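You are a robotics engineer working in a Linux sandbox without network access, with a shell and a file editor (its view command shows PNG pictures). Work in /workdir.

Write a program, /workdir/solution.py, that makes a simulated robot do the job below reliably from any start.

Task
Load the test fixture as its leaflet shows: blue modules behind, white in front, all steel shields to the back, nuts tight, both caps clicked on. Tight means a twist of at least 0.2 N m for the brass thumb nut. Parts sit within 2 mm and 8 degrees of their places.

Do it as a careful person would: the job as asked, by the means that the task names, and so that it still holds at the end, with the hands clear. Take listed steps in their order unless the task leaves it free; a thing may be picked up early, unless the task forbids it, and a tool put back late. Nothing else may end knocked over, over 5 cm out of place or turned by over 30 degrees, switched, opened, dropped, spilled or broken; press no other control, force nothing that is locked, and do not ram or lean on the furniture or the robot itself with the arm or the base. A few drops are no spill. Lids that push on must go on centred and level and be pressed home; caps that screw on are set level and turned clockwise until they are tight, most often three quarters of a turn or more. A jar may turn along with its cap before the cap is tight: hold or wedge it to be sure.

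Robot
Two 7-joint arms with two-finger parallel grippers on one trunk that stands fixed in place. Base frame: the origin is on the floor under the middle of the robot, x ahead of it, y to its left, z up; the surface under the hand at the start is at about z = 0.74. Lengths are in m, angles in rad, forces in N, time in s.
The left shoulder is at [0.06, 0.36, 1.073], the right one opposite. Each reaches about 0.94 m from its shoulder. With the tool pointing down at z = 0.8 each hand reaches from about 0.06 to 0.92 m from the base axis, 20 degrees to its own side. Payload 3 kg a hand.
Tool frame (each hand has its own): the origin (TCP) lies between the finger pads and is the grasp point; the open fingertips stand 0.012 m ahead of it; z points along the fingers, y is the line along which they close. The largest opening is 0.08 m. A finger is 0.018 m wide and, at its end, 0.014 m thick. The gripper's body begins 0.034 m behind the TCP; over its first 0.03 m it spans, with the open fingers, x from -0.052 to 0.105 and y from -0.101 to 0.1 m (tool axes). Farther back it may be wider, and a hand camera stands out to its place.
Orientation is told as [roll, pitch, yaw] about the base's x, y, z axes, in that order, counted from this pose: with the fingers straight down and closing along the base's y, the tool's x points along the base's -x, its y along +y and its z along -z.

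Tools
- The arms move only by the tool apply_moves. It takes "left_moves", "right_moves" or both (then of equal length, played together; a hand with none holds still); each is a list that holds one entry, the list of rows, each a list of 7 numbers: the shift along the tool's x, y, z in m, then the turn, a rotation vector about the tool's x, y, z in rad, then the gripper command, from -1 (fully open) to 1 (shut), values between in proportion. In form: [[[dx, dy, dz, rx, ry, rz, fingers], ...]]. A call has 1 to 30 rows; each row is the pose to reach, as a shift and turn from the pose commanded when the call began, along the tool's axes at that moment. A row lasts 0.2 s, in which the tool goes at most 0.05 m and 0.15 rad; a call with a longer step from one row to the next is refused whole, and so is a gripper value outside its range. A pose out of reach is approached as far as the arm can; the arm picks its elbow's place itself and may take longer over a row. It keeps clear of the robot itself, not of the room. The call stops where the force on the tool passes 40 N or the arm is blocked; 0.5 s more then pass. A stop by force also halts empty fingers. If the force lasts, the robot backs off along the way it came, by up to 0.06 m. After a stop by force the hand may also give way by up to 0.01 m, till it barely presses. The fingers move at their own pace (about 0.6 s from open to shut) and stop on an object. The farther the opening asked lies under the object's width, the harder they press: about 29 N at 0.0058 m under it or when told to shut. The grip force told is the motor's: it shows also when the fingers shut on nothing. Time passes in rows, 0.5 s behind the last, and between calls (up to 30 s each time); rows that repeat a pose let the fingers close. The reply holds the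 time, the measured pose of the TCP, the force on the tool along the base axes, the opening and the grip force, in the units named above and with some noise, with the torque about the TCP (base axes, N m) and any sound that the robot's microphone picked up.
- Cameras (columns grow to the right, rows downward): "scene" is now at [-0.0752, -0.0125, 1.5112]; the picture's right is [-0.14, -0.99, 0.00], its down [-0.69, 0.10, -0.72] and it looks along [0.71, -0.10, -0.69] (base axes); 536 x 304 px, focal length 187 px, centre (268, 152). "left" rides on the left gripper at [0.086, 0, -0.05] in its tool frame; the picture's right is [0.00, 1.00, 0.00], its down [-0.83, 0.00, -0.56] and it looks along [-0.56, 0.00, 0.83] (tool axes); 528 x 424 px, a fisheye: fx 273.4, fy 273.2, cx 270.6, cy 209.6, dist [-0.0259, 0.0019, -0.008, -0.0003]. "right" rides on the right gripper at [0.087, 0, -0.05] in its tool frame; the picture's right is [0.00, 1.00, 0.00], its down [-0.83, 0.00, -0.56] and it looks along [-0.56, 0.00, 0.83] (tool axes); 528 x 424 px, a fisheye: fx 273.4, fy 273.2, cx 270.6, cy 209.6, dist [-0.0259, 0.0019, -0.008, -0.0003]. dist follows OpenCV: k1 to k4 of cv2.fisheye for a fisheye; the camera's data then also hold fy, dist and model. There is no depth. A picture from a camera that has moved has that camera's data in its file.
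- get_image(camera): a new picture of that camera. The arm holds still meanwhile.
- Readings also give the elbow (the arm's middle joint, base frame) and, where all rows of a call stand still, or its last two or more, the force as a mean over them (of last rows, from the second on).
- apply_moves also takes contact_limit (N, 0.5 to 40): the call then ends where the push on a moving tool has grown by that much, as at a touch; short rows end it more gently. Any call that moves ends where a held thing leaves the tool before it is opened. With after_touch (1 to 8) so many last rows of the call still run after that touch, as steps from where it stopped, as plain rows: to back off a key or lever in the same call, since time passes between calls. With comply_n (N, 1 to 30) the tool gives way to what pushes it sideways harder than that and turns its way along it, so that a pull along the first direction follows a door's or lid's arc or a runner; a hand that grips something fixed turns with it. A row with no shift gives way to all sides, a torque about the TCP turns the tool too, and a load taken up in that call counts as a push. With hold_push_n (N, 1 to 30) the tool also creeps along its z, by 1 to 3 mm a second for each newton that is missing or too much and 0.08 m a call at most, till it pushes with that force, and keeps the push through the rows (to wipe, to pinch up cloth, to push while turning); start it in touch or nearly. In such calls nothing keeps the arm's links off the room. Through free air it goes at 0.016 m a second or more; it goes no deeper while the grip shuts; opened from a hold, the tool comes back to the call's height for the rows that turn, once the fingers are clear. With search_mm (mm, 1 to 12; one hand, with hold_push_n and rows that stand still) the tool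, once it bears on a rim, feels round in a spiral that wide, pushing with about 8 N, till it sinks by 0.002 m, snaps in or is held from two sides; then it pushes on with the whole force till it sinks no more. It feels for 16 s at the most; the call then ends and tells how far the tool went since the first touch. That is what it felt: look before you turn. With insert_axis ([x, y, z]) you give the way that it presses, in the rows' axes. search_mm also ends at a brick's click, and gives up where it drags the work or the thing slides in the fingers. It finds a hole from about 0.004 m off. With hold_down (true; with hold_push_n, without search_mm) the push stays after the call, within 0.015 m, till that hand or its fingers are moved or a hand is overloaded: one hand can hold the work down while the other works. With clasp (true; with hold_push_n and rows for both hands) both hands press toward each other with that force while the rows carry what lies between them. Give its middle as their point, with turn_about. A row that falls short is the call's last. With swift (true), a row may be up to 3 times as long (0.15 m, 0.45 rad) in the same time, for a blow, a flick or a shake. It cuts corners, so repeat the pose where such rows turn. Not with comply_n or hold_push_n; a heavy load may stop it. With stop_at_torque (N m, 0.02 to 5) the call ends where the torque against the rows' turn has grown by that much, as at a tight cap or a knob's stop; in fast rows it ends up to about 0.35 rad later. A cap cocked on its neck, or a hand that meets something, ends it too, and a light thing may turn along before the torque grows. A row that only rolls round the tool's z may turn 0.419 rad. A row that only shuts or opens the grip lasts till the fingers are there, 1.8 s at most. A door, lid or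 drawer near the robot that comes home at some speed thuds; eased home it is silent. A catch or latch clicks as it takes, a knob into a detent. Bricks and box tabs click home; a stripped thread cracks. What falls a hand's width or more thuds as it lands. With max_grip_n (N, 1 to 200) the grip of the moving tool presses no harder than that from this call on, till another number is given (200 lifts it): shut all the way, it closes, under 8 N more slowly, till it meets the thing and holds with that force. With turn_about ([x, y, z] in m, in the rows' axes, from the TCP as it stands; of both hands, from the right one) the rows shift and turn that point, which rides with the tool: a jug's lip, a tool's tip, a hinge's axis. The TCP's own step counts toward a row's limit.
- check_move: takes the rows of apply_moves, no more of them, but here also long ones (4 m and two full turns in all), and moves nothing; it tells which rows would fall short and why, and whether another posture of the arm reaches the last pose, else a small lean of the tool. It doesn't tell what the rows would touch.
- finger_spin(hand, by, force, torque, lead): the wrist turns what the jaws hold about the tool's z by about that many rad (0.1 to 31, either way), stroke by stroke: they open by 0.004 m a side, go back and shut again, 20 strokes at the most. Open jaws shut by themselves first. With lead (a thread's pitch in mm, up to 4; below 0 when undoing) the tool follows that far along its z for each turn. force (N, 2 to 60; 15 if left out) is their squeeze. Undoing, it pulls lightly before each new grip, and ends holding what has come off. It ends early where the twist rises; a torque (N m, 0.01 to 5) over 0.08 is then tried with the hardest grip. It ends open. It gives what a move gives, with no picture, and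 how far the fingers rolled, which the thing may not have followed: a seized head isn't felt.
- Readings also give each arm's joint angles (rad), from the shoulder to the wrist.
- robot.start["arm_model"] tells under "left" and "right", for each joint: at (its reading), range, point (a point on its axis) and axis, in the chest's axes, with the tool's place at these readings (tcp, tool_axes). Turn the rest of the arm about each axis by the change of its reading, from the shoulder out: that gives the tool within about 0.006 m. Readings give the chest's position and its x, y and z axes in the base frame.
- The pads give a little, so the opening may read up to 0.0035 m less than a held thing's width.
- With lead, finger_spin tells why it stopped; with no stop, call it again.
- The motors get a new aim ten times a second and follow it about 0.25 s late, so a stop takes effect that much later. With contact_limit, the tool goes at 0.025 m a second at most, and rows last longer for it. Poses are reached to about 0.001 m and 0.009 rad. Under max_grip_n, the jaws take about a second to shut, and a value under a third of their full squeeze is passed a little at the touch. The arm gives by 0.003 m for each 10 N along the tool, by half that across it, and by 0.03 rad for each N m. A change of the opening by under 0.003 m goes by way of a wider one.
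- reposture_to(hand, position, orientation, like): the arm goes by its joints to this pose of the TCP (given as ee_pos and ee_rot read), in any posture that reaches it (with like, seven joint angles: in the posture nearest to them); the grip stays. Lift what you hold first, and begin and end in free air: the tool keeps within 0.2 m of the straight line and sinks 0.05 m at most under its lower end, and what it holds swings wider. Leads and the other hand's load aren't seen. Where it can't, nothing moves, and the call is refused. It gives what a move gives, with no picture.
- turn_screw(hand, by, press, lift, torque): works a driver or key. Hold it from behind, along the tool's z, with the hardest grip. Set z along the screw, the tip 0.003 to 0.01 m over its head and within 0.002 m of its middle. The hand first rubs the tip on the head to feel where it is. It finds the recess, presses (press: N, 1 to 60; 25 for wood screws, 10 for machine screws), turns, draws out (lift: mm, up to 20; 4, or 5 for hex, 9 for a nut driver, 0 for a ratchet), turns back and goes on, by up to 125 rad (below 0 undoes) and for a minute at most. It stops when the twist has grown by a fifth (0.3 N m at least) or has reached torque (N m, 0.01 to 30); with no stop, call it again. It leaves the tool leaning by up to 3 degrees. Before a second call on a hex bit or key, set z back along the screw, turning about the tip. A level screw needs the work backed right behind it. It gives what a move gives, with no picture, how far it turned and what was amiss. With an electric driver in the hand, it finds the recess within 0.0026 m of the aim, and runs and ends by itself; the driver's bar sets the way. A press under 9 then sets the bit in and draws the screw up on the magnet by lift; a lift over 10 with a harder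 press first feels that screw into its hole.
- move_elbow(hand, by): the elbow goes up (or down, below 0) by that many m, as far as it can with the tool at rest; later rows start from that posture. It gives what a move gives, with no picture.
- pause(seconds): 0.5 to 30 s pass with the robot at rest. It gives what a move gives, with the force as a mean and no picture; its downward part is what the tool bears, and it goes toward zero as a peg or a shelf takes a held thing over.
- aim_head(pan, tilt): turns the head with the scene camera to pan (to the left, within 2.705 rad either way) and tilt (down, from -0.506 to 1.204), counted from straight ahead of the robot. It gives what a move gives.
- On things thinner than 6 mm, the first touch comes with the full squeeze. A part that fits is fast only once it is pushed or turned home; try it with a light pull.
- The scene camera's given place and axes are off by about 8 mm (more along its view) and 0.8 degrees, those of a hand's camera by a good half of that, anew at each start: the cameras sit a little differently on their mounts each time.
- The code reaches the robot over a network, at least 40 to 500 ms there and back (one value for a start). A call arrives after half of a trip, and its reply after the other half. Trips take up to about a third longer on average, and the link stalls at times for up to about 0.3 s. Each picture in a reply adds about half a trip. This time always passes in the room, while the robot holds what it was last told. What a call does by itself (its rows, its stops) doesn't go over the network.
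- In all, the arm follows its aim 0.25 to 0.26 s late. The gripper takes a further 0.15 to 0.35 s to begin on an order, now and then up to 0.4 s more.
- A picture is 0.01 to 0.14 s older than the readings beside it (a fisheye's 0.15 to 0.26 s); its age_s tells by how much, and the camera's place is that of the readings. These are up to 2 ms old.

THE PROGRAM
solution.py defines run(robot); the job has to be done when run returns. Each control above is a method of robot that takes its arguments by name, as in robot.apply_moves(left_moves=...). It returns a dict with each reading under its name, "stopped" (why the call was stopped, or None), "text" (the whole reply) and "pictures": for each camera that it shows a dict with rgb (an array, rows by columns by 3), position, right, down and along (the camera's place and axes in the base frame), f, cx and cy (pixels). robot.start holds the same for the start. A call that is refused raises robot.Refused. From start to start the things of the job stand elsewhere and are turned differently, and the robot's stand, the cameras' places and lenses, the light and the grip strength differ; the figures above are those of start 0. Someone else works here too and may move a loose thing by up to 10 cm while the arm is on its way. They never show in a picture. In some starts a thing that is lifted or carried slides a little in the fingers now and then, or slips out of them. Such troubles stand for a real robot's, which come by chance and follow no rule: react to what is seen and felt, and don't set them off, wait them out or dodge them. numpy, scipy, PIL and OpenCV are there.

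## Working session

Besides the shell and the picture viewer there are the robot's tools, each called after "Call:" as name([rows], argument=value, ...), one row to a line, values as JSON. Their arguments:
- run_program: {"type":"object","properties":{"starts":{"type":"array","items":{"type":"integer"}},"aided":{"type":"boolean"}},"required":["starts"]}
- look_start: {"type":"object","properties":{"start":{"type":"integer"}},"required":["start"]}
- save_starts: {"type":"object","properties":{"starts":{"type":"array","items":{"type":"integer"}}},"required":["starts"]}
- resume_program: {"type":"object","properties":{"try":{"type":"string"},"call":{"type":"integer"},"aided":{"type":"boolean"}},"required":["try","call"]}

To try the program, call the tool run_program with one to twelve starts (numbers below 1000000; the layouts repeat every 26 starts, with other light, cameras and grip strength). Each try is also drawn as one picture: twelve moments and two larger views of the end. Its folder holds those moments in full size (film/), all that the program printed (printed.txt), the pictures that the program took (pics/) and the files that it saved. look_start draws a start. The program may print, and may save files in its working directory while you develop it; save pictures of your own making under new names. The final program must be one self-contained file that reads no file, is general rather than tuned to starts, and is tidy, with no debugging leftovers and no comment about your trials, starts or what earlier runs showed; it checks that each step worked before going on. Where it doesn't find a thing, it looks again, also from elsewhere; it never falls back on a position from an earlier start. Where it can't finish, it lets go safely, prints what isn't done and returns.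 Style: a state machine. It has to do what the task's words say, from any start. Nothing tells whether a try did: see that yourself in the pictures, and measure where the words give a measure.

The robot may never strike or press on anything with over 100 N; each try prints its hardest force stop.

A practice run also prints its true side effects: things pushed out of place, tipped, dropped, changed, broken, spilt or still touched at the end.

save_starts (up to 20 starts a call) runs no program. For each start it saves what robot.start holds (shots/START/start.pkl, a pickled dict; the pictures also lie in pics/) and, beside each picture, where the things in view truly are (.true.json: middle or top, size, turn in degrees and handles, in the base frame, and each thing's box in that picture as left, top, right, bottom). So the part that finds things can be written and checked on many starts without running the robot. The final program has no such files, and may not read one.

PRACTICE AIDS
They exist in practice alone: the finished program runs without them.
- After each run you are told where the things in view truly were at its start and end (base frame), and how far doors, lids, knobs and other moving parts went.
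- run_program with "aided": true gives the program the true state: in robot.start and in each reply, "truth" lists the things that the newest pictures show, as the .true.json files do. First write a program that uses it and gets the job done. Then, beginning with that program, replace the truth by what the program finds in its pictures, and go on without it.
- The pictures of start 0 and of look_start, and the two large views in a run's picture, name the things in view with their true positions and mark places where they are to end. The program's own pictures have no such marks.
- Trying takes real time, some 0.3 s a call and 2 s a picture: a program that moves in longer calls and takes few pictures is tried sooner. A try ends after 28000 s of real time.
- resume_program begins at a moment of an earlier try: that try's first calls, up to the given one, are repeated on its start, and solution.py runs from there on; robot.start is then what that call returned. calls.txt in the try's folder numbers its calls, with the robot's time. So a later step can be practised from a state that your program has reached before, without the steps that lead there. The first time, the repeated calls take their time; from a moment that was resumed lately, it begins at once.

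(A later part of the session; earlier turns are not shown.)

```bash
cd /workdir; cat src/4_kinds.py src/5_search.py
```

```text
# ------------------------------------------------------------------------------------------- the parts and their grasps

def finger_points():
    """Points on the outside of both fingers with the gripper shut, and the way that each opens."""
    tip = fill_boxes(np.array([[(-9, 0, 12), (9, 13, 12)]]) * MM, 4.6 * MM)[::2]
    back = np.array([(x, y, z) for x in (-9, -3, 3, 9) for y, z in ((17, -4), (21, -14), (26, -26))]) * MM
    finger = np.r_[tip, back]
    return np.r_[finger, finger * [1, -1, 1]], np.repeat([Y, -Y], len(finger), 0)


def palm_points():
    """Points on the gripper's body, its camera and the wrist."""
    boxes = np.array([[(-20, -100, -60), (20, 100, -35)], [(30, -13, -80), (112, 13, -50)]]) * MM
    wrist = np.array([(*p, z) for p in circle(48)[::2] for z in (-110, -160)]) * MM
    return np.r_[fill_boxes(boxes * [1, 1, .5], 16 * MM) * [1, 1, 2], wrist]


(FINGERS, FINGER_WAYS), PALM = finger_points(), palm_points()
GRASP = np.dtype([('tool', float, (4, 4)), ('width', float), ('opening', float), ('cost', float), ('seats', bool)])


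def fingers_at(opening):
    return FINGERS + FINGER_WAYS * np.asarray(opening)[..., None, None] / 2


def grasps_at(x, y, floor, headings, width, play=11, cost=0., seats=(), roll=0):
    """Grasps of a part at every pitch, the fingertips down to floor (mm and degrees, in the part's frame).

    seats: the pitches, either way, at which the part can go into the fixture.
    """
    grasps = []
    for heading, pitch in itertools.product(headings, range(-45, 31, 5)):
        T = tool_pose((x * MM, y * MM, 0), heading * DEG, pitch * DEG, roll * DEG)
        T = shifted(T, -8 * MM * np.sin(roll * DEG) * turns(heading)[:3, 1])
        T = shifted(T, (floor * MM - apply(T, fingers_at((width + play) * MM))[:, 2].min()) * Z)
        grasps.append((T, width * MM, (width + play) * MM, cost + .3 * (pitch / 45) ** 2, abs(pitch) in seats))
    return grasps


def module_grasps():
    return (grasps_at(0, 0, 1.8, (0, 180), 14.4, seats=(20, 25, 30)) + grasps_at(0, 0, 4, (0, 180), 14.4, cost=.5)
            + grasps_at(0, 0, 1.8, (90, 270), 26, 10, .3) + grasps_at(0, 0, 4.4, (90, 270), 26, 8, .7))


def nut_grasps():
    around = range(0, 360, 20)
    return grasps_at(0, 0, 2.5, around, 25, 14, seats=range(26)) + grasps_at(0, 0, 8, around, 25, 9, .6)


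def cap_grasps():
    around = range(0, 360, 20)
    return grasps_at(0, 0, 7, around, 17.2, 14, seats=(0, 5, 10)) + grasps_at(0, 0, 15.5, around, 17.2, 9, .6)


def nest_grasps():
    grasps = []
    for side in (-1, 1):
        grasps += grasps_at(0, side * STUD_Y / MM, 9.5, (0, 180), 24, 12, seats=range(31))
        for x in (-10, 10):
            grasps += grasps_at(x, side * STUD_Y / MM, 9.5, (0, 180), 24, 12, .6)
    for y in (-57, -19, 19, 57):
        grasps += grasps_at(0, y, 1.8, (90, 270), 34, 12, abs(y) / 40)
    return grasps


def contact_grasps():
    grasps = []
    for side, y, roll in itertools.product((-1, 1), (19, 57, 95), (-10, 0, 10)):
        grasps += grasps_at(0, side * y, 1.6, (90, 270), 15.6, 11, y / 500 + abs(roll) / 40, range(16), roll)
    return grasps


def ring_around(points, gap):
    """Points round the outline of others, at their middle height."""
    low, high = points.min(0), points.max(0)
    ring = np.c_[circle(8) / abs(circle(8)).max(1, keepdims=True), np.zeros(len(circle(8)))]
    return (low + high) / 2 + ring * ((high - low) / 2 + gap)


class Kind:
    """A sort of part.

    seatings: the turns, in degrees, with which it fits its place. It goes in from entry mm over its place,
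    aimed press mm under it, with a push of at most so many N, and may be let go within slack mm of it.
    """

    def __init__(self, name, colour, shape, grasps, seatings, entry, press, push, slack=1.6):
        self.name, self.colour, self.shape = name, colour, shape
        self.entry, self.press, self.push, self.slack = entry * MM, press * MM, push, slack * MM
        self.grasps, self.seatings = np.array(grasps, GRASP), turns(seatings)
        self.bounds = np.array([shape.boxes[:, 0].min(0), shape.boxes[:, 1].max(0)])
        self.middle, self.corners = self.bounds.mean(0), fill_boxes([self.bounds], 1.)
        self.cloud = fill_boxes([self.bounds], 10 * MM)
        self.is_bar, self.is_round = self.bounds[1, 1] > .1, len(seatings) > 2
        self.rolls_about = Y if self.is_bar else X
        rolled = [pose(turn=angle * DEG * self.rolls_about) for angle in range(0, 360 if len(seatings) == 1 else 270, 90)]
        self.rests = [shifted(T, -np.r_[apply(T, self.middle)[:2], apply(T, np.r_[self.corners, [0 * Z]])[:, 2].min()])
                      for T in rolled]

    def signs(self, rest):
        """Colours to be expected (weight over 0) or not at points in and round the part as it lies on this side."""
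        body = apply(rest, self.corners)
        if self.name == 'contact bar':
            ends = apply(rest, grid([-5, 5], [-130, -112, -103, 103, 112, 130], [8]).reshape(-1, 3) * MM)
            board = apply(rest, grid([0], np.linspace(-90, 90, 10), [8]).reshape(-1, 3) * MM)
            return [('brass', ends, 1.), ('brass', ring_around(body, 7 * MM), -.6), ('table', board, -.3)]
        reach = (self.bounds[1] - self.middle - 2.5 * MM) * [1, 1, .8]
        if self.is_round:
            core = np.c_[circle(1), np.tile([-1, 1], 6)]
        else:
            core = grid([-1, 1], np.linspace(-1, 1, 14), [0]) if self.is_bar else grid([-1, -.3, .3, 1], [-1, 1], [-1, 1])
        core = apply(rest, self.middle + reach * core.reshape(-1, 3))
        return [(self.colour, core, 1.), (self.colour, ring_around(body, 7 * MM)[::1 if self.is_bar else 2], -.6)]

    def turned_like(self, T, goal):
        """Of the poses in which the part looks just as in T, the one nearest to the goal."""
        return max(T @ self.seatings, key=lambda U: U[:3, 0] @ goal[:3, 0])

    def misfit(self, T, goal):
        """How far the part's corners at most lie beside and over their places at the goal."""
        offsets = apply(self.turned_like(T, goal), self.corners) - apply(goal, self.corners)
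        return norm(offsets.mean(0)[:2]) if self.is_round else norm(offsets[:, :2]).max(), offsets[:, 2].max()


ANY_WAY = range(0, 360, 10)
NEST = Kind('nest bar', 'pale', nest_shape(), nest_grasps(), (0, 180), entry=45, press=1, push=18)
CONTACT = Kind('contact bar', 'brass', contact_shape(), contact_grasps(), (0, 180), entry=28, press=1.5, push=15)
BLUE = Kind('blue module', 'blue', module_shape('blue'), module_grasps(), (0,), entry=6, press=.8, push=5)
WHITE = Kind('white module', 'pale', module_shape('pale'), module_grasps(), (0,), entry=6, press=.8, push=5)
NUT = Kind('thumb nut', 'brass', nut_shape(), nut_grasps(), ANY_WAY, entry=11, press=.5, push=7)
RED = Kind('red cap', 'red', cap_shape('red'), cap_grasps(), ANY_WAY, entry=17, press=5.5, push=22, slack=6)
YELLOW = Kind('yellow cap', 'yellow', cap_shape('yellow'), cap_grasps(), ANY_WAY, entry=17, press=5.5, push=22, slack=6)


# ------------------------------------------------------------------------------------------- finding things

class Relief:
    """A map of how high some things, each a shape with its pose, stand over each place on the table."""
    CELL, CORNER = 2 * MM, np.array([.44, -.76])
    CELLS = grid(np.arange(340), np.arange(720)) * CELL + CORNER

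    def __init__(self, table, things):
        self.table, self.heights = table, np.full(self.CELLS.shape[:2], table, np.float32)
        for shape, T in things:
            rows, columns = self.index(apply(T, fill_boxes(shape.boxes, 1.)))
            area = np.s_[rows.min():rows.max() + 1, columns.min():columns.max() + 1]
            above = apply(inv(T), np.insert(self.CELLS[area], 2, 2., -1))
            tops = 2. - entry_into_boxes(above, -T[2, :3], shape.boxes[:, 0], shape.boxes[:, 1])
            self.heights[area] = np.maximum(self.heights[area], tops)
        self.widened = cv2.dilate(self.heights, cv2.getStructuringElement(cv2.MORPH_ELLIPSE, (9, 9)))

    @classmethod
    def index(cls, points):
        cells = ((points[..., :2] - cls.CORNER) / cls.CELL + .5).astype(int)
        return tuple(np.clip(cells[..., axis], 0, cls.CELLS.shape[axis] - 1) for axis in (0, 1))

    def depth(self, points, widened=False):
        """How deep the deepest of each set of points lies in the things; below 0 if they are clear."""
        return ((self.widened if widened else self.heights)[self.index(points)] - points[..., 2]).max(-1)

    def support(self, points):
        """The height of the surface that lies under most of each set of points."""
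        return np.percentile(self.heights[self.index(points)], 45, axis=-1, method='lower')

    def admits(self, tools, openings):
        """In which of these poses the hand touches nothing."""
        return (self.depth(apply(tools, fingers_at(openings))) < -.4 * MM) & (self.depth(apply(tools, PALM), True) < -2 * MM)


class Evidence:
    """Where some pictures show each colour, leaving out what known things cover."""

    def __init__(self, views, things):
        self.views, self.masks, self.layers = views, [view.uncovered(things) for view in views], {}

    def of(self, colour, points):
        if colour not in self.layers:
            self.layers[colour] = [np.dstack([likeness(colour, view.image * view.arm.balance) * mask, mask]).astype(np.float32)
                                   for view, mask in zip(self.views, self.masks)]
        total = 0
        for view, layer in zip(self.views, self.layers[colour]):
            sight = view.eye - points
            weight = (sight[..., 2] / 16) ** 2 / dot(sight, sight) ** 3
            total = total + cv2.remap(layer, view.project(points).astype(np.float32), None, cv2.INTER_LINEAR) * weight[..., None]
        return total[..., 0] / (total[..., 1] + .02)

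    def score(self, signs, poses):
        return sum(weight * self.of(colour, apply(poses, points)).mean(-1) for colour, points, weight in signs)

    def search(self, signs, places, yaws, motions, count):
        """Up to count poses near the places at which the signs show best, each with its score."""
        def best_apart(poses, count, extent):
            scores, kept = self.score(signs, poses), []
            while len(kept) < count and scores.max() > .1:
                kept.append((scores.max(), poses[scores.argmax()]))
                scores[(abs(apply(inv(kept[-1][1]), origin(poses)))[:, :2] < extent).all(1)] = 0
            return kept

        colour, points, _ = signs[0]
        extent = abs(points).max(0)[:2] + 4 * MM
        shown = np.concatenate([self.of(colour, some[None] + points.mean(0) * Z)[0] for some in np.array_split(places, 4)])
        places = RANDOM.permutation(places[shown > .5])[:3600 // len(yaws)]
        if not len(places):
            return []
        poses = shifted(turns(yaws), places[:, None]).reshape(-1, 4, 4)
        anchors = points[RANDOM.integers(len(points), size=len(poses))] * RANDOM.integers(2, size=(len(poses), 1))
        poses = poses @ pose(anchors * [-1, -1, 0])
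        poses = np.array([T for _, T in best_apart(poses, 4 * count + 12, extent / 2)] or poses[:1])
        for spread in (2, 2, 2, 1.5, 1, .7, .4, .2):
            steps = RANDOM.normal(size=(len(poses), 30, motions.shape[1])) * np.linspace(0, spread, 30)[:, None] @ motions.T
            trials = poses[:, None] @ pose(steps[..., :3], steps[..., 3:])
            poses = trials[np.arange(len(poses)), self.score(signs, trials.reshape(-1, 4, 4)).reshape(-1, 30).argmax(1)]
        return best_apart(poses, count, extent)


def slab_signs(x0, x1, half, z):
    """The signs of a dark slab, in mm."""
    inside = grid(np.linspace(x0 + 4, x1 - 4, 4), np.linspace(4 - half, half - 4, 7), [z]).reshape(-1, 3) * MM
    return [('dark', inside, 1.), ('dark', ring_around(inside, 9 * MM), -1.)]


def find_fixture(views):
    """The pose of the dark plate with a red and a yellow terminal, or None."""
    discs = [(colour, np.c_[circle(9, 0, side * TERMINAL_Y / MM)[::4], np.zeros(7)] * MM, .5)
             for colour, side in (('red', 1), ('yellow', -1))]
    places = np.insert(Relief.CELLS[::2, ::2].reshape(-1, 2), 2, TABLE_Z + PLATE_HEIGHT, 1)
    found = Evidence(views, []).search(discs + slab_signs(-20, 150, 150, 0), places, range(-40, 41, 4), freedom(4, 4, yaw=2), 1)
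    return found[0][1] if found and found[0][0] > 1.1 else None


def find_furniture(views, fixture, inset):
    """The leaflet and the modules' tray, each as a shape with its pose, as far as they show."""
    places = np.insert(Relief.CELLS[::3, ::3][inset[::3, ::3] > 0], 2, origin(fixture)[2] - PLATE_HEIGHT, 1)
    foot = grid([2], np.linspace(-205, 205, 16), [5]).reshape(-1, 3) * MM
    rims = np.array([(x, side * y, 2.14 * x) for x in (8, 24) for y in (180, 194, 207) for side in (-1, 1)]) * MM
    leaflet = [('pale', foot, 1.), ('pale', foot * [-3, 1, 0], -1.), ('table', rims, -.5), ('table', rims * [1, 1.19, 1], .5)]
    found = []
    for shape, signs, yaws in ((LEAFLET, leaflet, range(-30, 31, 5)), (TRAY, slab_signs(-55, 55, 113, 4), range(0, 180, 15))):
        matches = Evidence(views, [(FIXTURE, fixture)] + found).search(signs, places, yaws, freedom(10, 16, yaw=yaws.step / 2), 2)
        found += [(shape, T) for score, T in matches[:1] if score > .6]
    return found


def find_table(views):
    """For each cell of a relief, how far it lies inside the green table's edge."""
    shown = Evidence(views, []).of('table', np.insert(Relief.CELLS, 2, TABLE_Z, -1)) > .5
    labels, _ = ndimage.label(ndimage.binary_opening(shown, iterations=3))
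    inside = np.zeros(labels.shape, np.uint8)
    if labels.any():
        cells = np.argwhere(labels == np.bincount(labels[labels > 0]).argmax())
        cv2.fillConvexPoly(inside, cv2.convexHull(cells[:, ::-1].astype(np.int32)), 1)
    return ndimage.distance_transform_edt(inside) * Relief.CELL


def resemblance(kind, T, views, blockers):
    """From 0 to about 1, how well the pictures bear out that a part lies so."""
    match = edge_support(kind.shape, T, views, blockers) * (.3 + colour_support(kind.shape, T, views, blockers))
    if kind in (BLUE, WHITE) and tilt_of(T) < 45 * DEG:
        rings = apply(T, np.array([np.c_[circle(radius, LENS_X), np.full(12, 6.6)] for radius in (2, 4.6)]) * MM)
        lens, around = np.mean([np.median(view.sample(view.project(rings))[..., 2], 1) for view in views], 0)
        match += .3 * np.clip(1 - lens / around, -.1, .4) - .06
    return match


def level_pose(kind, T, views, relief, blockers):
    """The best pose near T in which the part stands upright on what is under it."""
    T = pose([*origin(T)[:2], relief.support(apply(T, kind.cloud))], heading_of(T[:3, 0]) * Z)
    return fit(kind.shape, T, views, freedom(2, 2, yaw=0 if kind.is_round else .7 if kind.is_bar else 6), blockers)


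def seated_pose(kind, goal, views, blockers):
    """How a part lies at its place, with its resemblance: raised or tilted only if the pictures clearly say so."""
    tilt = .7 if kind.is_bar else 4
    yaw = 0 if kind.is_round else tilt
    level = fit(kind.shape, goal, views, freedom(.6, .6, yaw=yaw / 3), blockers)
    free = fit(kind.shape, goal, views, freedom(1.2, 1.2, 1.5, tilt, yaw), blockers)
    matches = [resemblance(kind, T, views, blockers) for T in (level, free)]
    return max(matches), free if matches[1] > matches[0] + .05 else level


def find_parts(kind, views, places, relief, known, count=1, fallen=False):
    """The best sightings of a kind of part at the places, each a resemblance and a pose. fallen: also tilted or tipped."""
    covering = [(shape, T) for shape, T in known if shape is not NEST.shape or kind.colour == 'pale']
    evidence, sightings = Evidence(views, covering), []
    places = np.c_[places, relief.heights[Relief.index(places)]]
    for rest, loose in itertools.product(kind.rests if fallen else kind.rests[:1], (0, 1) if fallen else (0,)):
        turnable = not kind.is_round or abs(rest[2, 2]) < .5
        angle, signs = (1.5 if kind.is_bar else 15), kind.signs(rest)
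        yaws = range(0, 180, 4 if kind.is_bar else 30) if turnable else [0]
        coarse = freedom(3, 14 if kind.is_bar else 3, loose * (10 if kind.is_bar else 3), 3 * loose * kind.is_bar, angle * turnable)
        for _, T in evidence.search(signs, places, yaws, coarse, count + 1):
            near = sorted(views, key=lambda view: norm(view.eye - origin(T)) + ~view.sees(origin(T)))[:4]
            blockers = [(shape, U) for shape, U in known if norm(origin(U) - origin(T)) < .2]
            fine = freedom(2.5, 2.5, 2 * loose, loose * angle, angle * turnable * (.5 if kind.is_bar else 1))
            sided = turnable and not (kind.is_bar and abs(rest[2, 2]) > .5)
            for turn in turns(range(0, 360, 180 if kind.is_bar else 45 if kind.is_round else 90) if sided else [0]):
                U = fit(kind.shape, T @ turn @ rest, near, fine, blockers, span=16)
                sightings.append((resemblance(kind, U, near, blockers) - .08 * loose - .04 * (rest[2, 2] < .5), U))
                if loose and tilt_of(U) < 20 * DEG:
                    U = level_pose(kind, U, near, relief, blockers)
                    sightings.append((resemblance(kind, U, near, blockers), U))
    kept = []
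    for match, T in sorted(sightings, key=lambda sighting: -sighting[0]):
        if all((abs(apply(inv(U) @ T, kind.middle) - kind.middle) > 1.5 * (kind.bounds[1] - kind.middle)).any() for _, U in kept):
            kept.append((match, T))
    return kept[:count]


def hanging_pose(kind, T, tool, views):
    """The pose of a held bar, which may have sunk or swung about the fingers. Its roll is left as it is."""
    lever, across = origin(T) - origin(tool), T[:3, 0]
    for shift, droop, span in ((2.5, 2.5, 36), (1, .4, 10)):
        swings = [np.r_[np.cross(axis, lever), axis] * angle * DEG for axis, angle in ((across, droop), (Z, .5))]
        T = fit(kind.shape, T, views, np.column_stack([freedom(shift, shift, shift), *swings]), span=span)
    return T


def slide_between(before, after, kind, held):
    """By how many pixels a held part has moved from one picture of its own hand to another."""
    mask = before.uncovered([]) - before.uncovered([(kind.shape, before.tool @ held)])
    rows, columns = np.nonzero(cv2.erode(mask, np.ones((5, 5))))
    slopes = []
    for view in (before, after):
        slope = np.dstack([ndimage.gaussian_filter(np.log(view.image + 20), (1, 1, 0), order) for order in ((0, 1, 0), (1, 0, 0))])
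        slopes.append(slope / (norm(slope)[..., None] + .04))
    shifts = grid(*[np.arange(-20, 21)] * 2).reshape(-1, 2)
    pattern, padded = slopes[0][rows, columns], np.pad(slopes[1], ((20, 20), (20, 20), (0, 0)))
    return norm(min(shifts, key=lambda shift: ((padded[rows + shift[0] + 20, columns + shift[1] + 20] - pattern) ** 2).sum()))
```

```bash
cd /workdir; cat src/6_plan.py
```

```text
# ------------------------------------------------------------------------------------------- planning

class Carry:
    """One arm takes a part with one grasp to a target: its place in the fixture (final) or a free spot."""

    def __init__(self, arm, grasp, target, final):
        self.arm, self.target, self.final = arm, target, final
        self.grasp, self.width, self.opening = grasp['tool'], grasp['width'], grasp['opening']
        self.misses = 0


class Planner:
    """Chooses the next carry for a part that lies at start. The relief holds everything else."""
    MAX_LEAN = 47 * DEG

    def __init__(self, arms, relief, inset, kind, start, whim):
        self.arms, self.relief, self.inset, self.kind, self.start = arms, relief, inset, kind, start
        self.whim = whim        # gives random extra costs, so that a second attempt differs from the first
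        self.room = ndimage.distance_transform_edt(relief.heights < relief.table + 1 * MM) * Relief.CELL

    def costs(self, tools, grasps):
        """What each arm's use of each tool pose costs, in one row; infinite where it can't be used."""
        costs = np.full((len(self.arms), len(tools)), np.inf)
        reach = np.array([arm.reaches(tools) for arm in self.arms]) & (tools[:, 2, 2] < -np.cos(self.MAX_LEAN))
        usable = np.flatnonzero(reach.any(0))
        usable = usable[self.relief.admits(tools[usable], grasps['opening'][usable])]
        tools, grasps = tools[usable], grasps[usable]
        cramped = self.relief.depth(apply(tools, fingers_at(grasps['opening'])) + 5 * MM * Z, True) > 0
        for row, arm in enumerate(self.arms):
            strain = .4 * np.exp(-abs(arm.slack(tools)) / .01) + .2 * (arm.twist(tools) / arm.TWIST_RANGE) ** 2
            costs[row, usable] = np.where(reach[row, usable], grasps['cost'] + strain + .3 * cramped, np.inf)
        return costs.ravel()

    def free_poses(self, lying, towards):
        """Poses on the bare table for the part as it lies there, those least out of the way first."""
        spots = np.insert(Relief.CELLS[::17, ::17][self.inset[::17, ::17] > .05], 2, self.relief.table, 1)
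        spots = spots[np.argsort(norm(spots - origin(self.start)) + norm(spots - towards))]
        poses = (shifted(turns(range(0, 360, 30)), spots[:, None]) @ lying).reshape(-1, 4, 4)
        cells = Relief.index(apply(poses, self.kind.cloud))
        return poses[(self.room[cells].min(1) > (.012 if self.kind.is_bar else .024)) & (self.inset[cells].min(1) > .04)]

    def bring(self, goal):
        """The first carry of the cheapest chain of up to three that ends at the goal."""
        grasps, ends = self.kind.grasps, goal @ self.kind.seatings
        first = self.costs(self.start @ grasps['tool'], grasps)
        first += self.whim(len(first))
        last = np.array([self.costs(T @ grasps['tool'], grasps) for T in ends])
        last[:, ~np.tile(grasps['seats'], len(self.arms))] = np.inf
        if self.kind.is_bar:      # the other hand's camera has to get at the bar's free end
            sides = (origin(ends[:, None] @ grasps['tool']) - origin(goal))[..., 1]
            last[np.hstack([arm.sign * sides < 0 for arm in self.arms])] = np.inf
        spots, between, onward = self.free_poses(np.eye(4), origin(goal)), last[:0], last
        detours = 1.4 + np.arange(len(spots)) / 1000 - .1 * spots[:, :3, 0] @ (self.start[:3, 0] + goal[:3, 0])
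        while (first + onward).min() > 3.5 + len(between) / 150 and len(between) < min(len(spots), 600):
            between = np.r_[between, [self.costs(T @ grasps['tool'], grasps) for T in spots[len(between):][:75]]]
            for _ in range(2):
                from_spot = (between + onward.min(0)).min(1) + detours[:len(between)]
                onward = np.r_[last, between + from_spot[:, None]]
        if not np.isfinite(first + onward).any():
            return None
        target, arm, grasp = np.unravel_index((first + onward).argmin(), (len(onward), len(self.arms), len(grasps)))
        return Carry(self.arms[arm], grasps[grasp], np.r_[ends, spots][target], target < len(ends))

    def right(self):
        """A carry that sets a tipped part down so that it falls the right way up, or one side nearer to that."""
        kind, body = self.kind, apply(self.start, self.kind.corners)
        heading = heading_of(self.start[:3, :3] @ kind.rolls_about) + (0 if kind.is_bar else 90 * DEG)
        ground = pose([*body.mean(0)[:2], max(body[:, 2].min(), self.relief.support(body))], heading * Z)
        _, width, height = np.ptp(apply(inv(ground), body), axis=0) / MM
        headings = range(0, 360, 30 if kind.is_round and tilt_of(self.start) > 150 * DEG else 180)
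        grasps = np.array([grasp for floor, cost in ((max(2, height / 2 - 9), 0), (max(4.4, height / 2 - 3), .6))
                           for grasp in grasps_at(0, 0, floor, headings, width, cost=cost)], GRASP)
        grasps['tool'] = inv(self.start) @ ground @ grasps['tool']
        first = self.costs(self.start @ grasps['tool'], grasps)
        options = []
        for index, pitch, roll in itertools.product(np.flatnonzero(np.isfinite(first)), range(-45, 31, 15),
                                                    (-42, -28, 28, 42) if kind.is_bar else (0,)):
            grasp, tool = grasps[index % len(grasps)], tool_pose(0 * Z, 0., pitch * DEG, roll * DEG)
            lying = tool @ inv(grasp['tool'])
            foot = apply(lying, kind.corners)[:, 2].min()
            drop = max(0, foot + 3 * MM - apply(tool, np.r_[fingers_at(grasp['opening']), PALM])[:, 2].min())
            cost = first[index] + self.whim(None) + tilt_of(lying) / (10 * DEG) + drop / .025
            options.append((cost, index, shifted(lying, (drop - foot) * Z)))
        for _, index, lying in sorted(options, key=first_item)[:40]:
            arm, grasp = divmod(index, len(grasps))
            targets = self.free_poses(lying, self.arms[arm].shoulder + .6 * X)[:900]
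            costs = self.costs(targets @ grasps[grasp]['tool'], grasps[[grasp] * len(targets)]).reshape(len(self.arms), -1)[arm]
            if np.isfinite(costs).any():
                return Carry(self.arms[arm], grasps[grasp], targets[(costs + np.arange(len(costs)) / 1000).argmin()], False)
        return None


def route(arm, goal, relief, load):
    """Poses that go straight up, pass over everything with the load (points in the tool's frame) and end over the goal."""
    poses = np.array([arm.aim] + arm.way(arm.aim, goal, step=.013))
    points = apply(poses, np.r_[fingers_at(arm.width), fingers_at(arm.opening), PALM, load])
    rise = np.maximum(relief.depth(points, True) + 12 * MM, relief.table + 28 * MM - points[..., 2].min(1))
    needed = ndimage.maximum_filter1d(poses[:, 2, 3] + np.maximum(rise, 0), 7)
    poses[:, 2, 3] = np.minimum(np.maximum.accumulate(needed), np.maximum.accumulate(needed[::-1])[::-1])
    lift = arm.way(arm.aim, poses[0], .012 if len(load) else .025) if rise[0] > 0 else []
    return lift + list(poses[:-1:3]) + [poses[-1]]


def viewpoints(arms, target, distance, relief, avoid):
    """An arm and two poses side by side from which it sees the target well, its hand clear of the points to avoid."""
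    options = []
    for arm, heading, pitch, farther in itertools.product(arms, range(0, 360, 30), (-12, 0, 12, 24), (0, .025, .05, .09)):
        T = arm.viewpoint(target, distance + farther, heading * DEG, pitch * DEG)
        pair = shifted(T, np.outer([-.36, .36], T[:3, 1]) * distance)
        if arm.reaches(pair, .015).all():
            cost = (.5 * (arm is not arms[0]) + .2 * abs(arm.twist(T) - arm.twist(arm.aim)) + abs(pitch) / 40 + farther / .08)
            options.append((cost, arm, sorted(pair, key=lambda U: norm(origin(U) - origin(arm.aim)))))
    for _, arm, pair in sorted(options, key=first_item):
        points = apply(np.array(pair), np.r_[fingers_at(arm.FULL_OPENING), PALM]).reshape(-1, 3)
        if relief.depth(points, True) < -12 * MM and (norm(points[::3, None] - avoid[::3]) > .07).all():
            return arm, pair
    raise Trouble('no camera gets near enough')


def nut_stroke(arms, seat, relief):
    """An arm and the longest run of poses, 3 degrees apart, in which it turns a nut clockwise down onto its seat."""
    options = []
    for arm, pitch in itertools.product(arms, np.array([0, 6, 12, 16, 20, 23]) * DEG):
        tool = tool_pose(-5 * MM * np.tan(pitch) * X, 0., pitch)
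        tool = shifted(tool, (4 * MM - apply(tool, FINGERS)[:, 2].min()) * Z)
        poses = shifted(turns(arm.twist(shifted(tool, seat)) / DEG + np.arange(140, -141, -3)) @ tool, seat)
        runs, count = ndimage.label(arm.reaches(poses) & (relief.depth(apply(poses, PALM), True) < -5 * MM))
        options += [((runs == run).sum() - 25 * pitch, arm, poses[runs == run]) for run in range(1, count + 1)]
    if not options:
        raise CannotFinish('a stud is out of reach')
    return max(options, key=first_item)[1:]


class Spanner:
    """Turns a nut with the fingers, stroke by stroke. The open fingers stand round the nut at the stroke's start."""
    OPENING = 36 * MM
    SNUG, TIGHT = .11, .21      # N m

    def __init__(self, arm, stroke):
        self.arm, self.stroke, self.turns = arm, list(stroke), 0.

    def turn(self, poses, torque, **options):
        """One stroke and back; tells whether the twist reached the torque."""
        self.arm.grip(0)
        if not 21 * MM < self.arm.width < 29 * MM:
            raise Trouble('the fingers do not find the nut')
        stopped = self.arm.follow(poses, free=False, stop_at_torque=torque, **options)
        reached = np.argmax([T[:3, 1] @ self.arm.pose[:3, 1] for T in self.stroke])
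        self.turns += max(reached, 15) * 3 / 360
        self.arm.grip(self.OPENING)
        hindered = self.arm.follow(self.stroke[reached::-5] + self.stroke[:1] * 3)
        if hindered:
            raise Trouble(f'the hand stopped as it turned back: {hindered}')
        return bool(stopped) and 'torque' in stopped

    def run_down(self):
        return self.turn(self.stroke[5::5] + self.stroke[-1:], self.SNUG)

    def wrench(self, torque):
        """A short, brisk stroke: in that the fingers bear more twist before they slip round the nut."""
        return self.turn(self.stroke[8:33:8], torque, swift=True)

    def tighten(self):
        """Runs the nut down, tightens it and adds a margin; tells whether the twist was felt to be enough."""
        while self.turns < 10:
            if (self.run_down() or self.turns > 7.5) and self.wrench(self.TIGHT):
                for _ in range(6):
                    if self.wrench(2 * self.TIGHT):
                        break
                return True
        return False
```

```bash
cd /workdir; cat src/7_job.py
```

```text
# ------------------------------------------------------------------------------------------- the job

NOTHING = np.zeros((0, 3))
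CAP_SEAT, NUT_SEAT = 1.3 * MM, 27 * MM          # over the plate
NUT_TRAVEL = 6 * MM                             # from the top of the thread down to the seat
SURE, POSSIBLE = .62, .36                       # resemblances


class Part:
    """A part, with its pose as last seen."""

    def __init__(self, kind, T):
        self.kind, self.pose = kind, T


class Place:
    """Where a part belongs on the fixture. A module's place moves with its nest bar, which has some play."""

    def __init__(self, name, kind, position, nest=None):
        self.name, self.kind, self.position, self.nest = f'{name} {kind.name}', kind, np.array(position), nest
        self.part = None
        self.fast = not kind.is_round      # nuts and caps have yet to be made fast
        self.fastenings = 0
        self.done = False
        self.attempts = 0

    def goal(self, fixture):
        if self.nest:
            return self.nest.part.pose @ pose(self.position - self.nest.position)
        return fixture @ pose(self.position)


def leaflet_steps():
    rows = (('back', BACK_ROW), ('front', FRONT_ROW))
    nests = [Place(row, NEST, (x, 0, 0)) for row, x in rows]
    return (nests
            + [Place(f'no. {number}', kind, nest.position + (0, y, 8 * MM), nest)
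               for kind, nest in zip((BLUE, WHITE), nests) for number, y in enumerate(POCKETS_Y, 1)]
            + [Place(row, CONTACT, (x, 0, 17 * MM)) for row, x in rows]
            + [Place(f'{row} {side}', NUT, (x, y, NUT_SEAT)) for row, x in rows for side, y in (('right', -STUD_Y), ('left', STUD_Y))]
            + [Place('left', RED, (0, TERMINAL_Y, CAP_SEAT)), Place('right', YELLOW, (0, -TERMINAL_Y, CAP_SEAT))])


class Job:
    """The state machine. Each state is a method that returns the next one."""
    MAX_ATTEMPTS = 24

    def __init__(self, robot):
        self.link = Link(robot)
        self.arms = [Arm(self.link, 'left'), Arm(self.link, 'right')]      # the first is at work, the other waits
        self.places = leaflet_steps()
        self.fixture, self.inset, self.furniture, self.parts = None, None, [], []
        self.first_views, self.calibrated, self.reviewed = [], False, False
        self.place, self.part, self.carry = self.places[0], None, None
        self.holding, self.in_hand, self.doubted = False, None, False

    def run(self):
        state = self.locate
        while state:
            try:
                state = state()
            except (Trouble, self.link.robot.Refused) as trouble:
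                print(f'{self.place.name}: {trouble}')
                self.place.attempts += 1
                state = self.recover if self.place.attempts < self.MAX_ATTEMPTS else self.finish
            except CannotFinish as reason:
                print(f'Cannot go on: {reason}')
                state = self.finish

    # --- what is known

    @property
    def arm(self):
        return self.arms[0]

    def other_parts(self):
        return [(part.kind.shape, part.pose) for part in self.parts if part is not self.part]

    def seated_parts(self):
        return [place.part for place in self.places if place.part]

    def known(self):
        """All that a picture may show and that is not the part in question."""
        return [(MARKINGS, self.fixture)] + [thing for thing in self.furniture if thing[0] is LEAFLET] + self.other_parts()

    def relief(self, with_part=False):
        if self.fixture is None:
            return Relief(TABLE_Z, [])
        part = [(self.part.kind.shape, self.part.pose)] if with_part and self.part and not self.holding else []
        return Relief(origin(self.fixture)[2] - PLATE_HEIGHT, [(FIXTURE, self.fixture)] + self.furniture + self.other_parts() + part)

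    # --- moving and looking

    def travel(self, arm, goal, rest=4):
        carrying = self.holding and arm is self.arm
        load = apply(inv(self.carry.grasp), self.part.kind.cloud) if carrying else NOTHING
        poses = route(arm, goal, self.relief(with_part=True), load)
        stopped = arm.follow(poses + poses[-1:] + arm.way(poses[-1], goal, .02) + [goal] * rest)
        if carrying:
            self.check_hold(stopped)
        if stopped:
            raise Trouble(f'the {arm.side} arm stopped: {stopped}')

    def use(self, arm):
        """Makes room for this arm by sending the other one home."""
        self.arms.sort(key=lambda other: other is not arm)
        self.send_home(self.arms[1])

    def send_home(self, arm):
        if norm(origin(arm.aim) - origin(arm.home)) > .03:
            self.travel(arm, arm.home, rest=2)

    def picture_from(self, arm, T):
        self.travel(arm, T)
        return arm.picture()

    def look_at_part(self, avoid=NOTHING):
        kind = self.part.kind
        target, distance = apply(self.part.pose, kind.middle), .18 if kind.is_bar else .125
        arm, pair = viewpoints(self.arms, target, distance, self.relief(with_part=True), avoid)
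        self.use(arm)
        return [self.picture_from(arm, T) for T in pair]

    def overview(self):
        """Pictures of the whole table, from a little elsewhere each time."""
        views, offset = [], RANDOM.uniform(-.02, .02, 3) * (self.place.attempts > 0)
        for arm in list(self.arms):
            self.use(arm)
            arm.opening = arm.FULL_OPENING
            own = [self.picture_from(arm, tool_pose(offset + (x, arm.sign * y - .03, .96)))
                   for x, y in ((.66, .36), (.8, .34), (.76, .1), (.66, .08))]
            arm.balance = colour_balance(own)
            views += own
        return views

    def check_hold(self, stopped):
        if (stopped and 'left the tool' in stopped) or self.arm.width < 4 * MM:
            self.holding = False
            self.part.pose = self.arm.pose @ inv(self.carry.grasp)
            cloud = apply(self.part.pose, self.part.kind.cloud)
            self.part.pose = shifted(self.part.pose, min(0, self.relief().support(cloud) - cloud[:, 2].min()) * Z)
            raise Trouble('the part slipped out of the fingers')

    def lower(self, goal, push, step=2 * MM):
        """Goes straight down towards the goal, gently; tells how far over it the tool stays."""
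        over = shifted(goal, (origin(self.arm.aim) - origin(goal)) * Z)
        stopped = self.arm.follow([over] + self.arm.way(over, goal, step) + [goal], free=False, contact_limit=push)
        if self.holding:
            self.check_hold(stopped)
        return (origin(self.arm.pose) - origin(goal))[2]

    def reach_round(self, goal):
        if self.lower(goal, push=5, step=3.5 * MM) > 2.5 * MM:
            raise Trouble('the fingers met something on the way down')

    def withdraw(self):
        self.arm.move(shifted(self.arm.aim, .03 * Z), step=.01, free=False)

    def heard_click(self):
        """Whether the last sound of a cap was that of going on."""
        sounds = [sound for sound in self.link.sounds if any(word in sound for word in ('snap', 'click', 'pop'))]
        return bool(sounds) and 'pop' not in sounds[-1]

    def let_go(self):
        self.part.pose = self.arm.pose @ inv(self.carry.grasp)
        self.holding = False
        self.arm.grip(self.carry.opening)
        self.withdraw()

    # --- states: getting to know the table

    def locate(self):
        views = self.overview()
        self.fixture, self.inset = find_fixture(views), find_table(views)
        if self.fixture is None:
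            raise Trouble('the fixture is not in sight')
        self.furniture = find_furniture(views, self.fixture, self.inset)
        self.first_views = views
        return self.calibrate

    def calibrate(self):
        views, target, relief = [], apply(self.fixture, 12 * MM * X), self.relief()
        for arm in list(self.arms):
            self.use(arm)
            for distance, heading, pitch in ((.15, 45, 0), (.17, 0, 22), (.13, -5, 5), (.16, -45, 25), (.16, -100, 15),
                                             (.14, -170, 0), (.14, -170, -25)):
                T = arm.viewpoint(target, distance, arm.sign * heading * DEG, pitch * DEG)
                if arm.reaches(T) and relief.depth(apply(T, PALM), True) < -.03:
                    views.append(self.picture_from(arm, T))
        views += [view for view in self.first_views if view.sees(target)]
        self.fixture, quality = calibrate(self.fixture, views, self.arms)
        if quality < .5:
            raise Trouble('the pictures of the fixture do not agree')
        self.calibrated = True
        return self.survey

    def survey(self):
        views = self.overview()
        self.part, self.parts, self.inset = None, self.seated_parts(), find_table(views)
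        self.furniture = find_furniture(views, self.fixture, self.inset)
        places, relief = Relief.CELLS[::2, ::2][self.inset[::2, ::2] > 4 * MM], self.relief()
        for fallen, kind in itertools.product((False, True), (NEST, CONTACT, BLUE, NUT, WHITE, RED, YELLOW)):
            missing = sum(place.kind is kind for place in self.places) - sum(part.kind is kind for part in self.parts)
            if missing:
                sightings = find_parts(kind, views, places, relief, self.known(), missing, fallen)
                self.parts += [Part(kind, T) for match, T in sightings if match > (.25 if fallen else .45)]
        return self.choose

    # --- states: one part after the other

    def choose(self):
        waiting = [place for place in self.places if not place.done]
        if not waiting:
            return self.finish
        self.place = waiting[0]
        if self.place.kind is CONTACT and not self.reviewed:
            return self.review
        self.part = self.place.part
        if self.part:
            return self.check
        parts = [part for part in self.parts if part.kind is self.place.kind and part not in self.seated_parts()]
        if not parts:
            self.place.attempts += 5
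            raise Trouble('the part is not in sight')
        self.part = min(parts, key=lambda part: norm(origin(part.pose) - origin(self.fixture)) - 10 * origin(part.pose)[2])
        return self.inspect

    def review(self):
        """Has all modules checked once more before the contact bars cover them."""
        self.reviewed = True
        for place in self.places:
            place.done &= not place.nest
        return self.choose

    def inspect(self):
        kind, believed, known, relief = self.part.kind, self.part.pose, self.known(), self.relief()
        views = self.look_at_part()
        T = level_pose(kind, believed, views, relief, known)
        sightings = [(resemblance(kind, T, views, known), T)]
        places = Relief.CELLS[::2, ::2][self.inset[::2, ::2] > 4 * MM]
        places = places[norm(places - origin(believed)[:2]) < (.2 if kind.is_bar else .11)]
        for fallen in (False, True):
            if max(match for match, _ in sightings) < SURE:
                sightings += find_parts(kind, views, places, relief, known, 1, fallen)
        match, T = max(sightings, key=first_item)
        if match < POSSIBLE:
            self.parts.remove(self.part)
            self.part = None
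            raise Trouble('the part is not where it was')
        self.part.pose = T
        self.place.attempts += .5
        moved = norm(apply(T, kind.middle) - apply(believed, kind.middle))
        if moved > .025:
            raise Trouble('the part lies elsewhere than it did')
        self.doubted &= moved < 1.5 * MM
        return self.plan

    def plan(self):
        kind, goal = self.part.kind, self.place.goal(self.fixture)
        planner = Planner(self.arms, self.relief(), self.inset, kind, self.part.pose,
                          lambda count: RANDOM.uniform(0, .08 * max(0, self.place.attempts - 3), count))
        if tilt_of(self.part.pose) > 45 * DEG:
            self.carry = planner.right()
        else:
            self.carry = planner.bring(shifted(goal, NUT_TRAVEL * Z * (kind is NUT)))
        if not self.carry:
            self.place.attempts += 3
            raise Trouble('no hand can take the part where it lies')
        return self.pick

    def pick(self):
        carry, kind, T = self.carry, self.part.kind, self.part.pose
        self.use(carry.arm)
        self.arm.opening = carry.opening
        view = self.picture_from(self.arm, shifted(T @ carry.grasp, .024 * Z))
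        seen = fit(kind.shape, T, [view], freedom(2, 2), self.known())
        pixels_off = norm(view.project(origin(seen)) - view.project(origin(T)))
        if not self.doubted and (pixels_off > 5 or resemblance(kind, seen, [view], self.known()) < POSSIBLE):
            self.doubted = True
            raise Trouble('the part seems to have been moved')
        self.doubted = False
        self.reach_round(T @ carry.grasp)
        self.arm.grip(0)
        if abs(self.arm.width - carry.width) > (3 * MM if tilt_of(T) < 45 * DEG else .7 * carry.width):
            raise Trouble('the fingers did not close on the part as planned')
        offset = origin(inv(carry.grasp) @ inv(T) @ self.arm.pose)
        carry.grasp = carry.grasp @ pose(offset * [1, 0, 1])
        self.holding = True
        if carry.final and not kind.is_bar:
            self.in_hand = self.arm.picture()
        return self.transport

    def transport(self):
        kind, over = self.part.kind, self.carry.target @ self.carry.grasp
        if not self.carry.final:
            self.travel(self.arm, shifted(over, 12 * MM * Z), rest=2)
            return self.set_down
        self.travel(self.arm, shifted(over, (kind.entry + (10 * MM if kind.is_bar else 5 * MM)) * Z))
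        return self.align if kind.is_bar else self.check_grasp

    def set_down(self):
        self.lower(self.carry.target @ self.carry.grasp, push=6)
        self.let_go()
        return self.inspect

    def check_grasp(self):
        slid = slide_between(self.in_hand, self.arm.picture(), self.part.kind, inv(self.carry.grasp))
        if slid > 3.5 + self.place.attempts / 4:
            raise Trouble('the part has slid in the fingers')
        return self.insert

    def align(self):
        """Measures how the bar hangs in the hand, with the other hand's camera at its far end."""
        kind, T = self.part.kind, self.arm.pose @ inv(self.carry.grasp)
        far_end = max(apply(T, np.outer([-1, 1], STUD_Y * Y) + kind.middle), key=lambda end: norm(end - origin(self.arm.pose)))
        other, pair = viewpoints(self.arms[1:], far_end, .14, self.relief(), apply(self.arm.pose, PALM))
        views = [self.picture_from(other, U) for U in pair]
        self.send_home(other)
        views.append(self.arm.picture())
        self.check_hold(None)
        T = hanging_pose(kind, T, self.arm.pose, views)
        match = resemblance(kind, T, views, ())
        self.carry.grasp = inv(T) @ self.arm.pose
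        tool = self.carry.target @ self.carry.grasp
        if match < POSSIBLE or not (self.arm.reaches(tool, 2 * MM) and self.relief().admits(shifted(tool, 2 * MM * Z), self.carry.opening)):
            raise Trouble('the bar has slid in the fingers')
        return self.insert

    def insert(self):
        """Lowers the part into its place. Where it catches, the next try goes where it has not been yet."""
        kind, tool = self.part.kind, self.carry.target @ self.carry.grasp
        offsets = grid(np.linspace(-2, 2, 11), np.linspace(-2, 2, 11), [0]).reshape(-1, 3) * MM
        promise = np.exp(-(norm(offsets) / (1.6 * MM)) ** 2)
        self.link.sounds.clear()
        for _ in range(1 if kind.is_bar else 6):
            aim = shifted(tool, offsets[promise.argmax()])
            self.check_hold(self.arm.move(shifted(aim, kind.entry * Z), step=.006, rest=4))
            short = self.lower(shifted(aim, -kind.press * Z), kind.push) - kind.press
            if kind.slack < short < kind.entry / 2:
                short = self.lower(shifted(aim, -kind.press * Z), 1.5 * kind.push) - kind.press
            if short < kind.slack:
                self.let_go()
                self.place.part, self.part.pose = self.part, self.carry.target
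                self.place.fast = self.heard_click() if kind in (RED, YELLOW) else kind is not NUT
                return self.check
            promise *= 1 - .9 * np.exp(-(norm((offsets + origin(tool) - origin(self.arm.pose))[:, :2]) / MM) ** 2)
        self.carry.misses += 1
        if kind.is_bar and self.carry.misses < 3:
            return self.transport
        raise Trouble('the part does not go in')

    def check(self):
        """Looks whether the part sits in its place; if it seems not to, also from elsewhere."""
        place, kind, views = self.place, self.part.kind, []
        for _ in range(2):
            views += self.look_at_part(avoid=np.array([view.eye for view in views]).reshape(-1, 3))
            if place.nest:
                nest = place.nest.part
                nest.pose = fit(NEST.shape, nest.pose, views, freedom(.4, .4, yaw=.1), self.known())
            goal = place.goal(self.fixture)
            match, T = max((seated_pose(kind, shifted(goal, rise * Z), views, self.known())
                            for rise in ((0, NUT_TRAVEL / 2, NUT_TRAVEL) if kind.is_round else (0,))), key=first_item)
            beside, over = kind.misfit(T, goal)
            if match > POSSIBLE and beside < 2.8 * MM and over < (11 * MM if kind.is_round else 2.2 * MM):
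                self.part.pose = T
                place.fast &= over < 2.5 * MM
                return self.tick_off if place.fast or place.fastenings == 2 else self.fasten
        place.part = None
        raise Trouble('the part does not sit in its place')

    def fasten(self):
        self.place.fast = self.tighten_nut() if self.part.kind is NUT else self.press_cap()
        self.place.fastenings += 1
        self.withdraw()
        return self.check

    def tighten_nut(self):
        arm, stroke = nut_stroke(self.arms, origin(self.place.goal(self.fixture)), self.relief())
        self.use(arm)
        arm.opening = Spanner.OPENING
        self.travel(arm, shifted(stroke[0], .022 * Z))
        self.reach_round(stroke[0])
        return Spanner(arm, stroke).tighten()

    def press_cap(self):
        """Presses the cap home with the tips of the shut fingers."""
        kind = self.part.kind
        tool = tool_pose(apply(self.place.goal(self.fixture), (kind.bounds[1, 2] + FINGERS[:, 2].max()) * Z))
        self.arm.opening = 0
        self.travel(self.arm, shifted(tool, .025 * Z))
        self.lower(shifted(tool, -kind.press * Z), kind.push)
        return self.heard_click()

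    def tick_off(self):
        self.place.done = True
        return self.choose

    # --- states: when something went wrong, and the end

    def recover(self):
        if self.holding:
            self.put_back()
        elif self.arm.opening == 0:
            self.arm.grip(max(self.arm.width + 10 * MM, 20 * MM))
        if not self.calibrated:
            return self.locate
        if not self.part:
            return self.survey
        return self.check if self.place.part else self.inspect

    def put_back(self):
        tool = self.part.pose @ self.carry.grasp
        self.travel(self.arm, shifted(tool, 12 * MM * Z), rest=2)
        self.lower(tool, push=6)
        self.let_go()

    def finish(self):
        for step in (lambda: self.holding and self.put_back(), lambda: self.arm.grip(self.arm.width + 10 * MM),
                     lambda: self.send_home(self.arms[1]), lambda: self.send_home(self.arm)):
            try:
                step()
            except (Trouble, self.link.robot.Refused) as trouble:
                print(f'While clearing the hands: {trouble}')
        waiting = [place.name for place in self.places if not (place.done and place.fast)]
        print(f'Not done: {", ".join(waiting)}.' if waiting else 'The fixture is loaded.')


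def run(robot):
    Job(robot).run()
```

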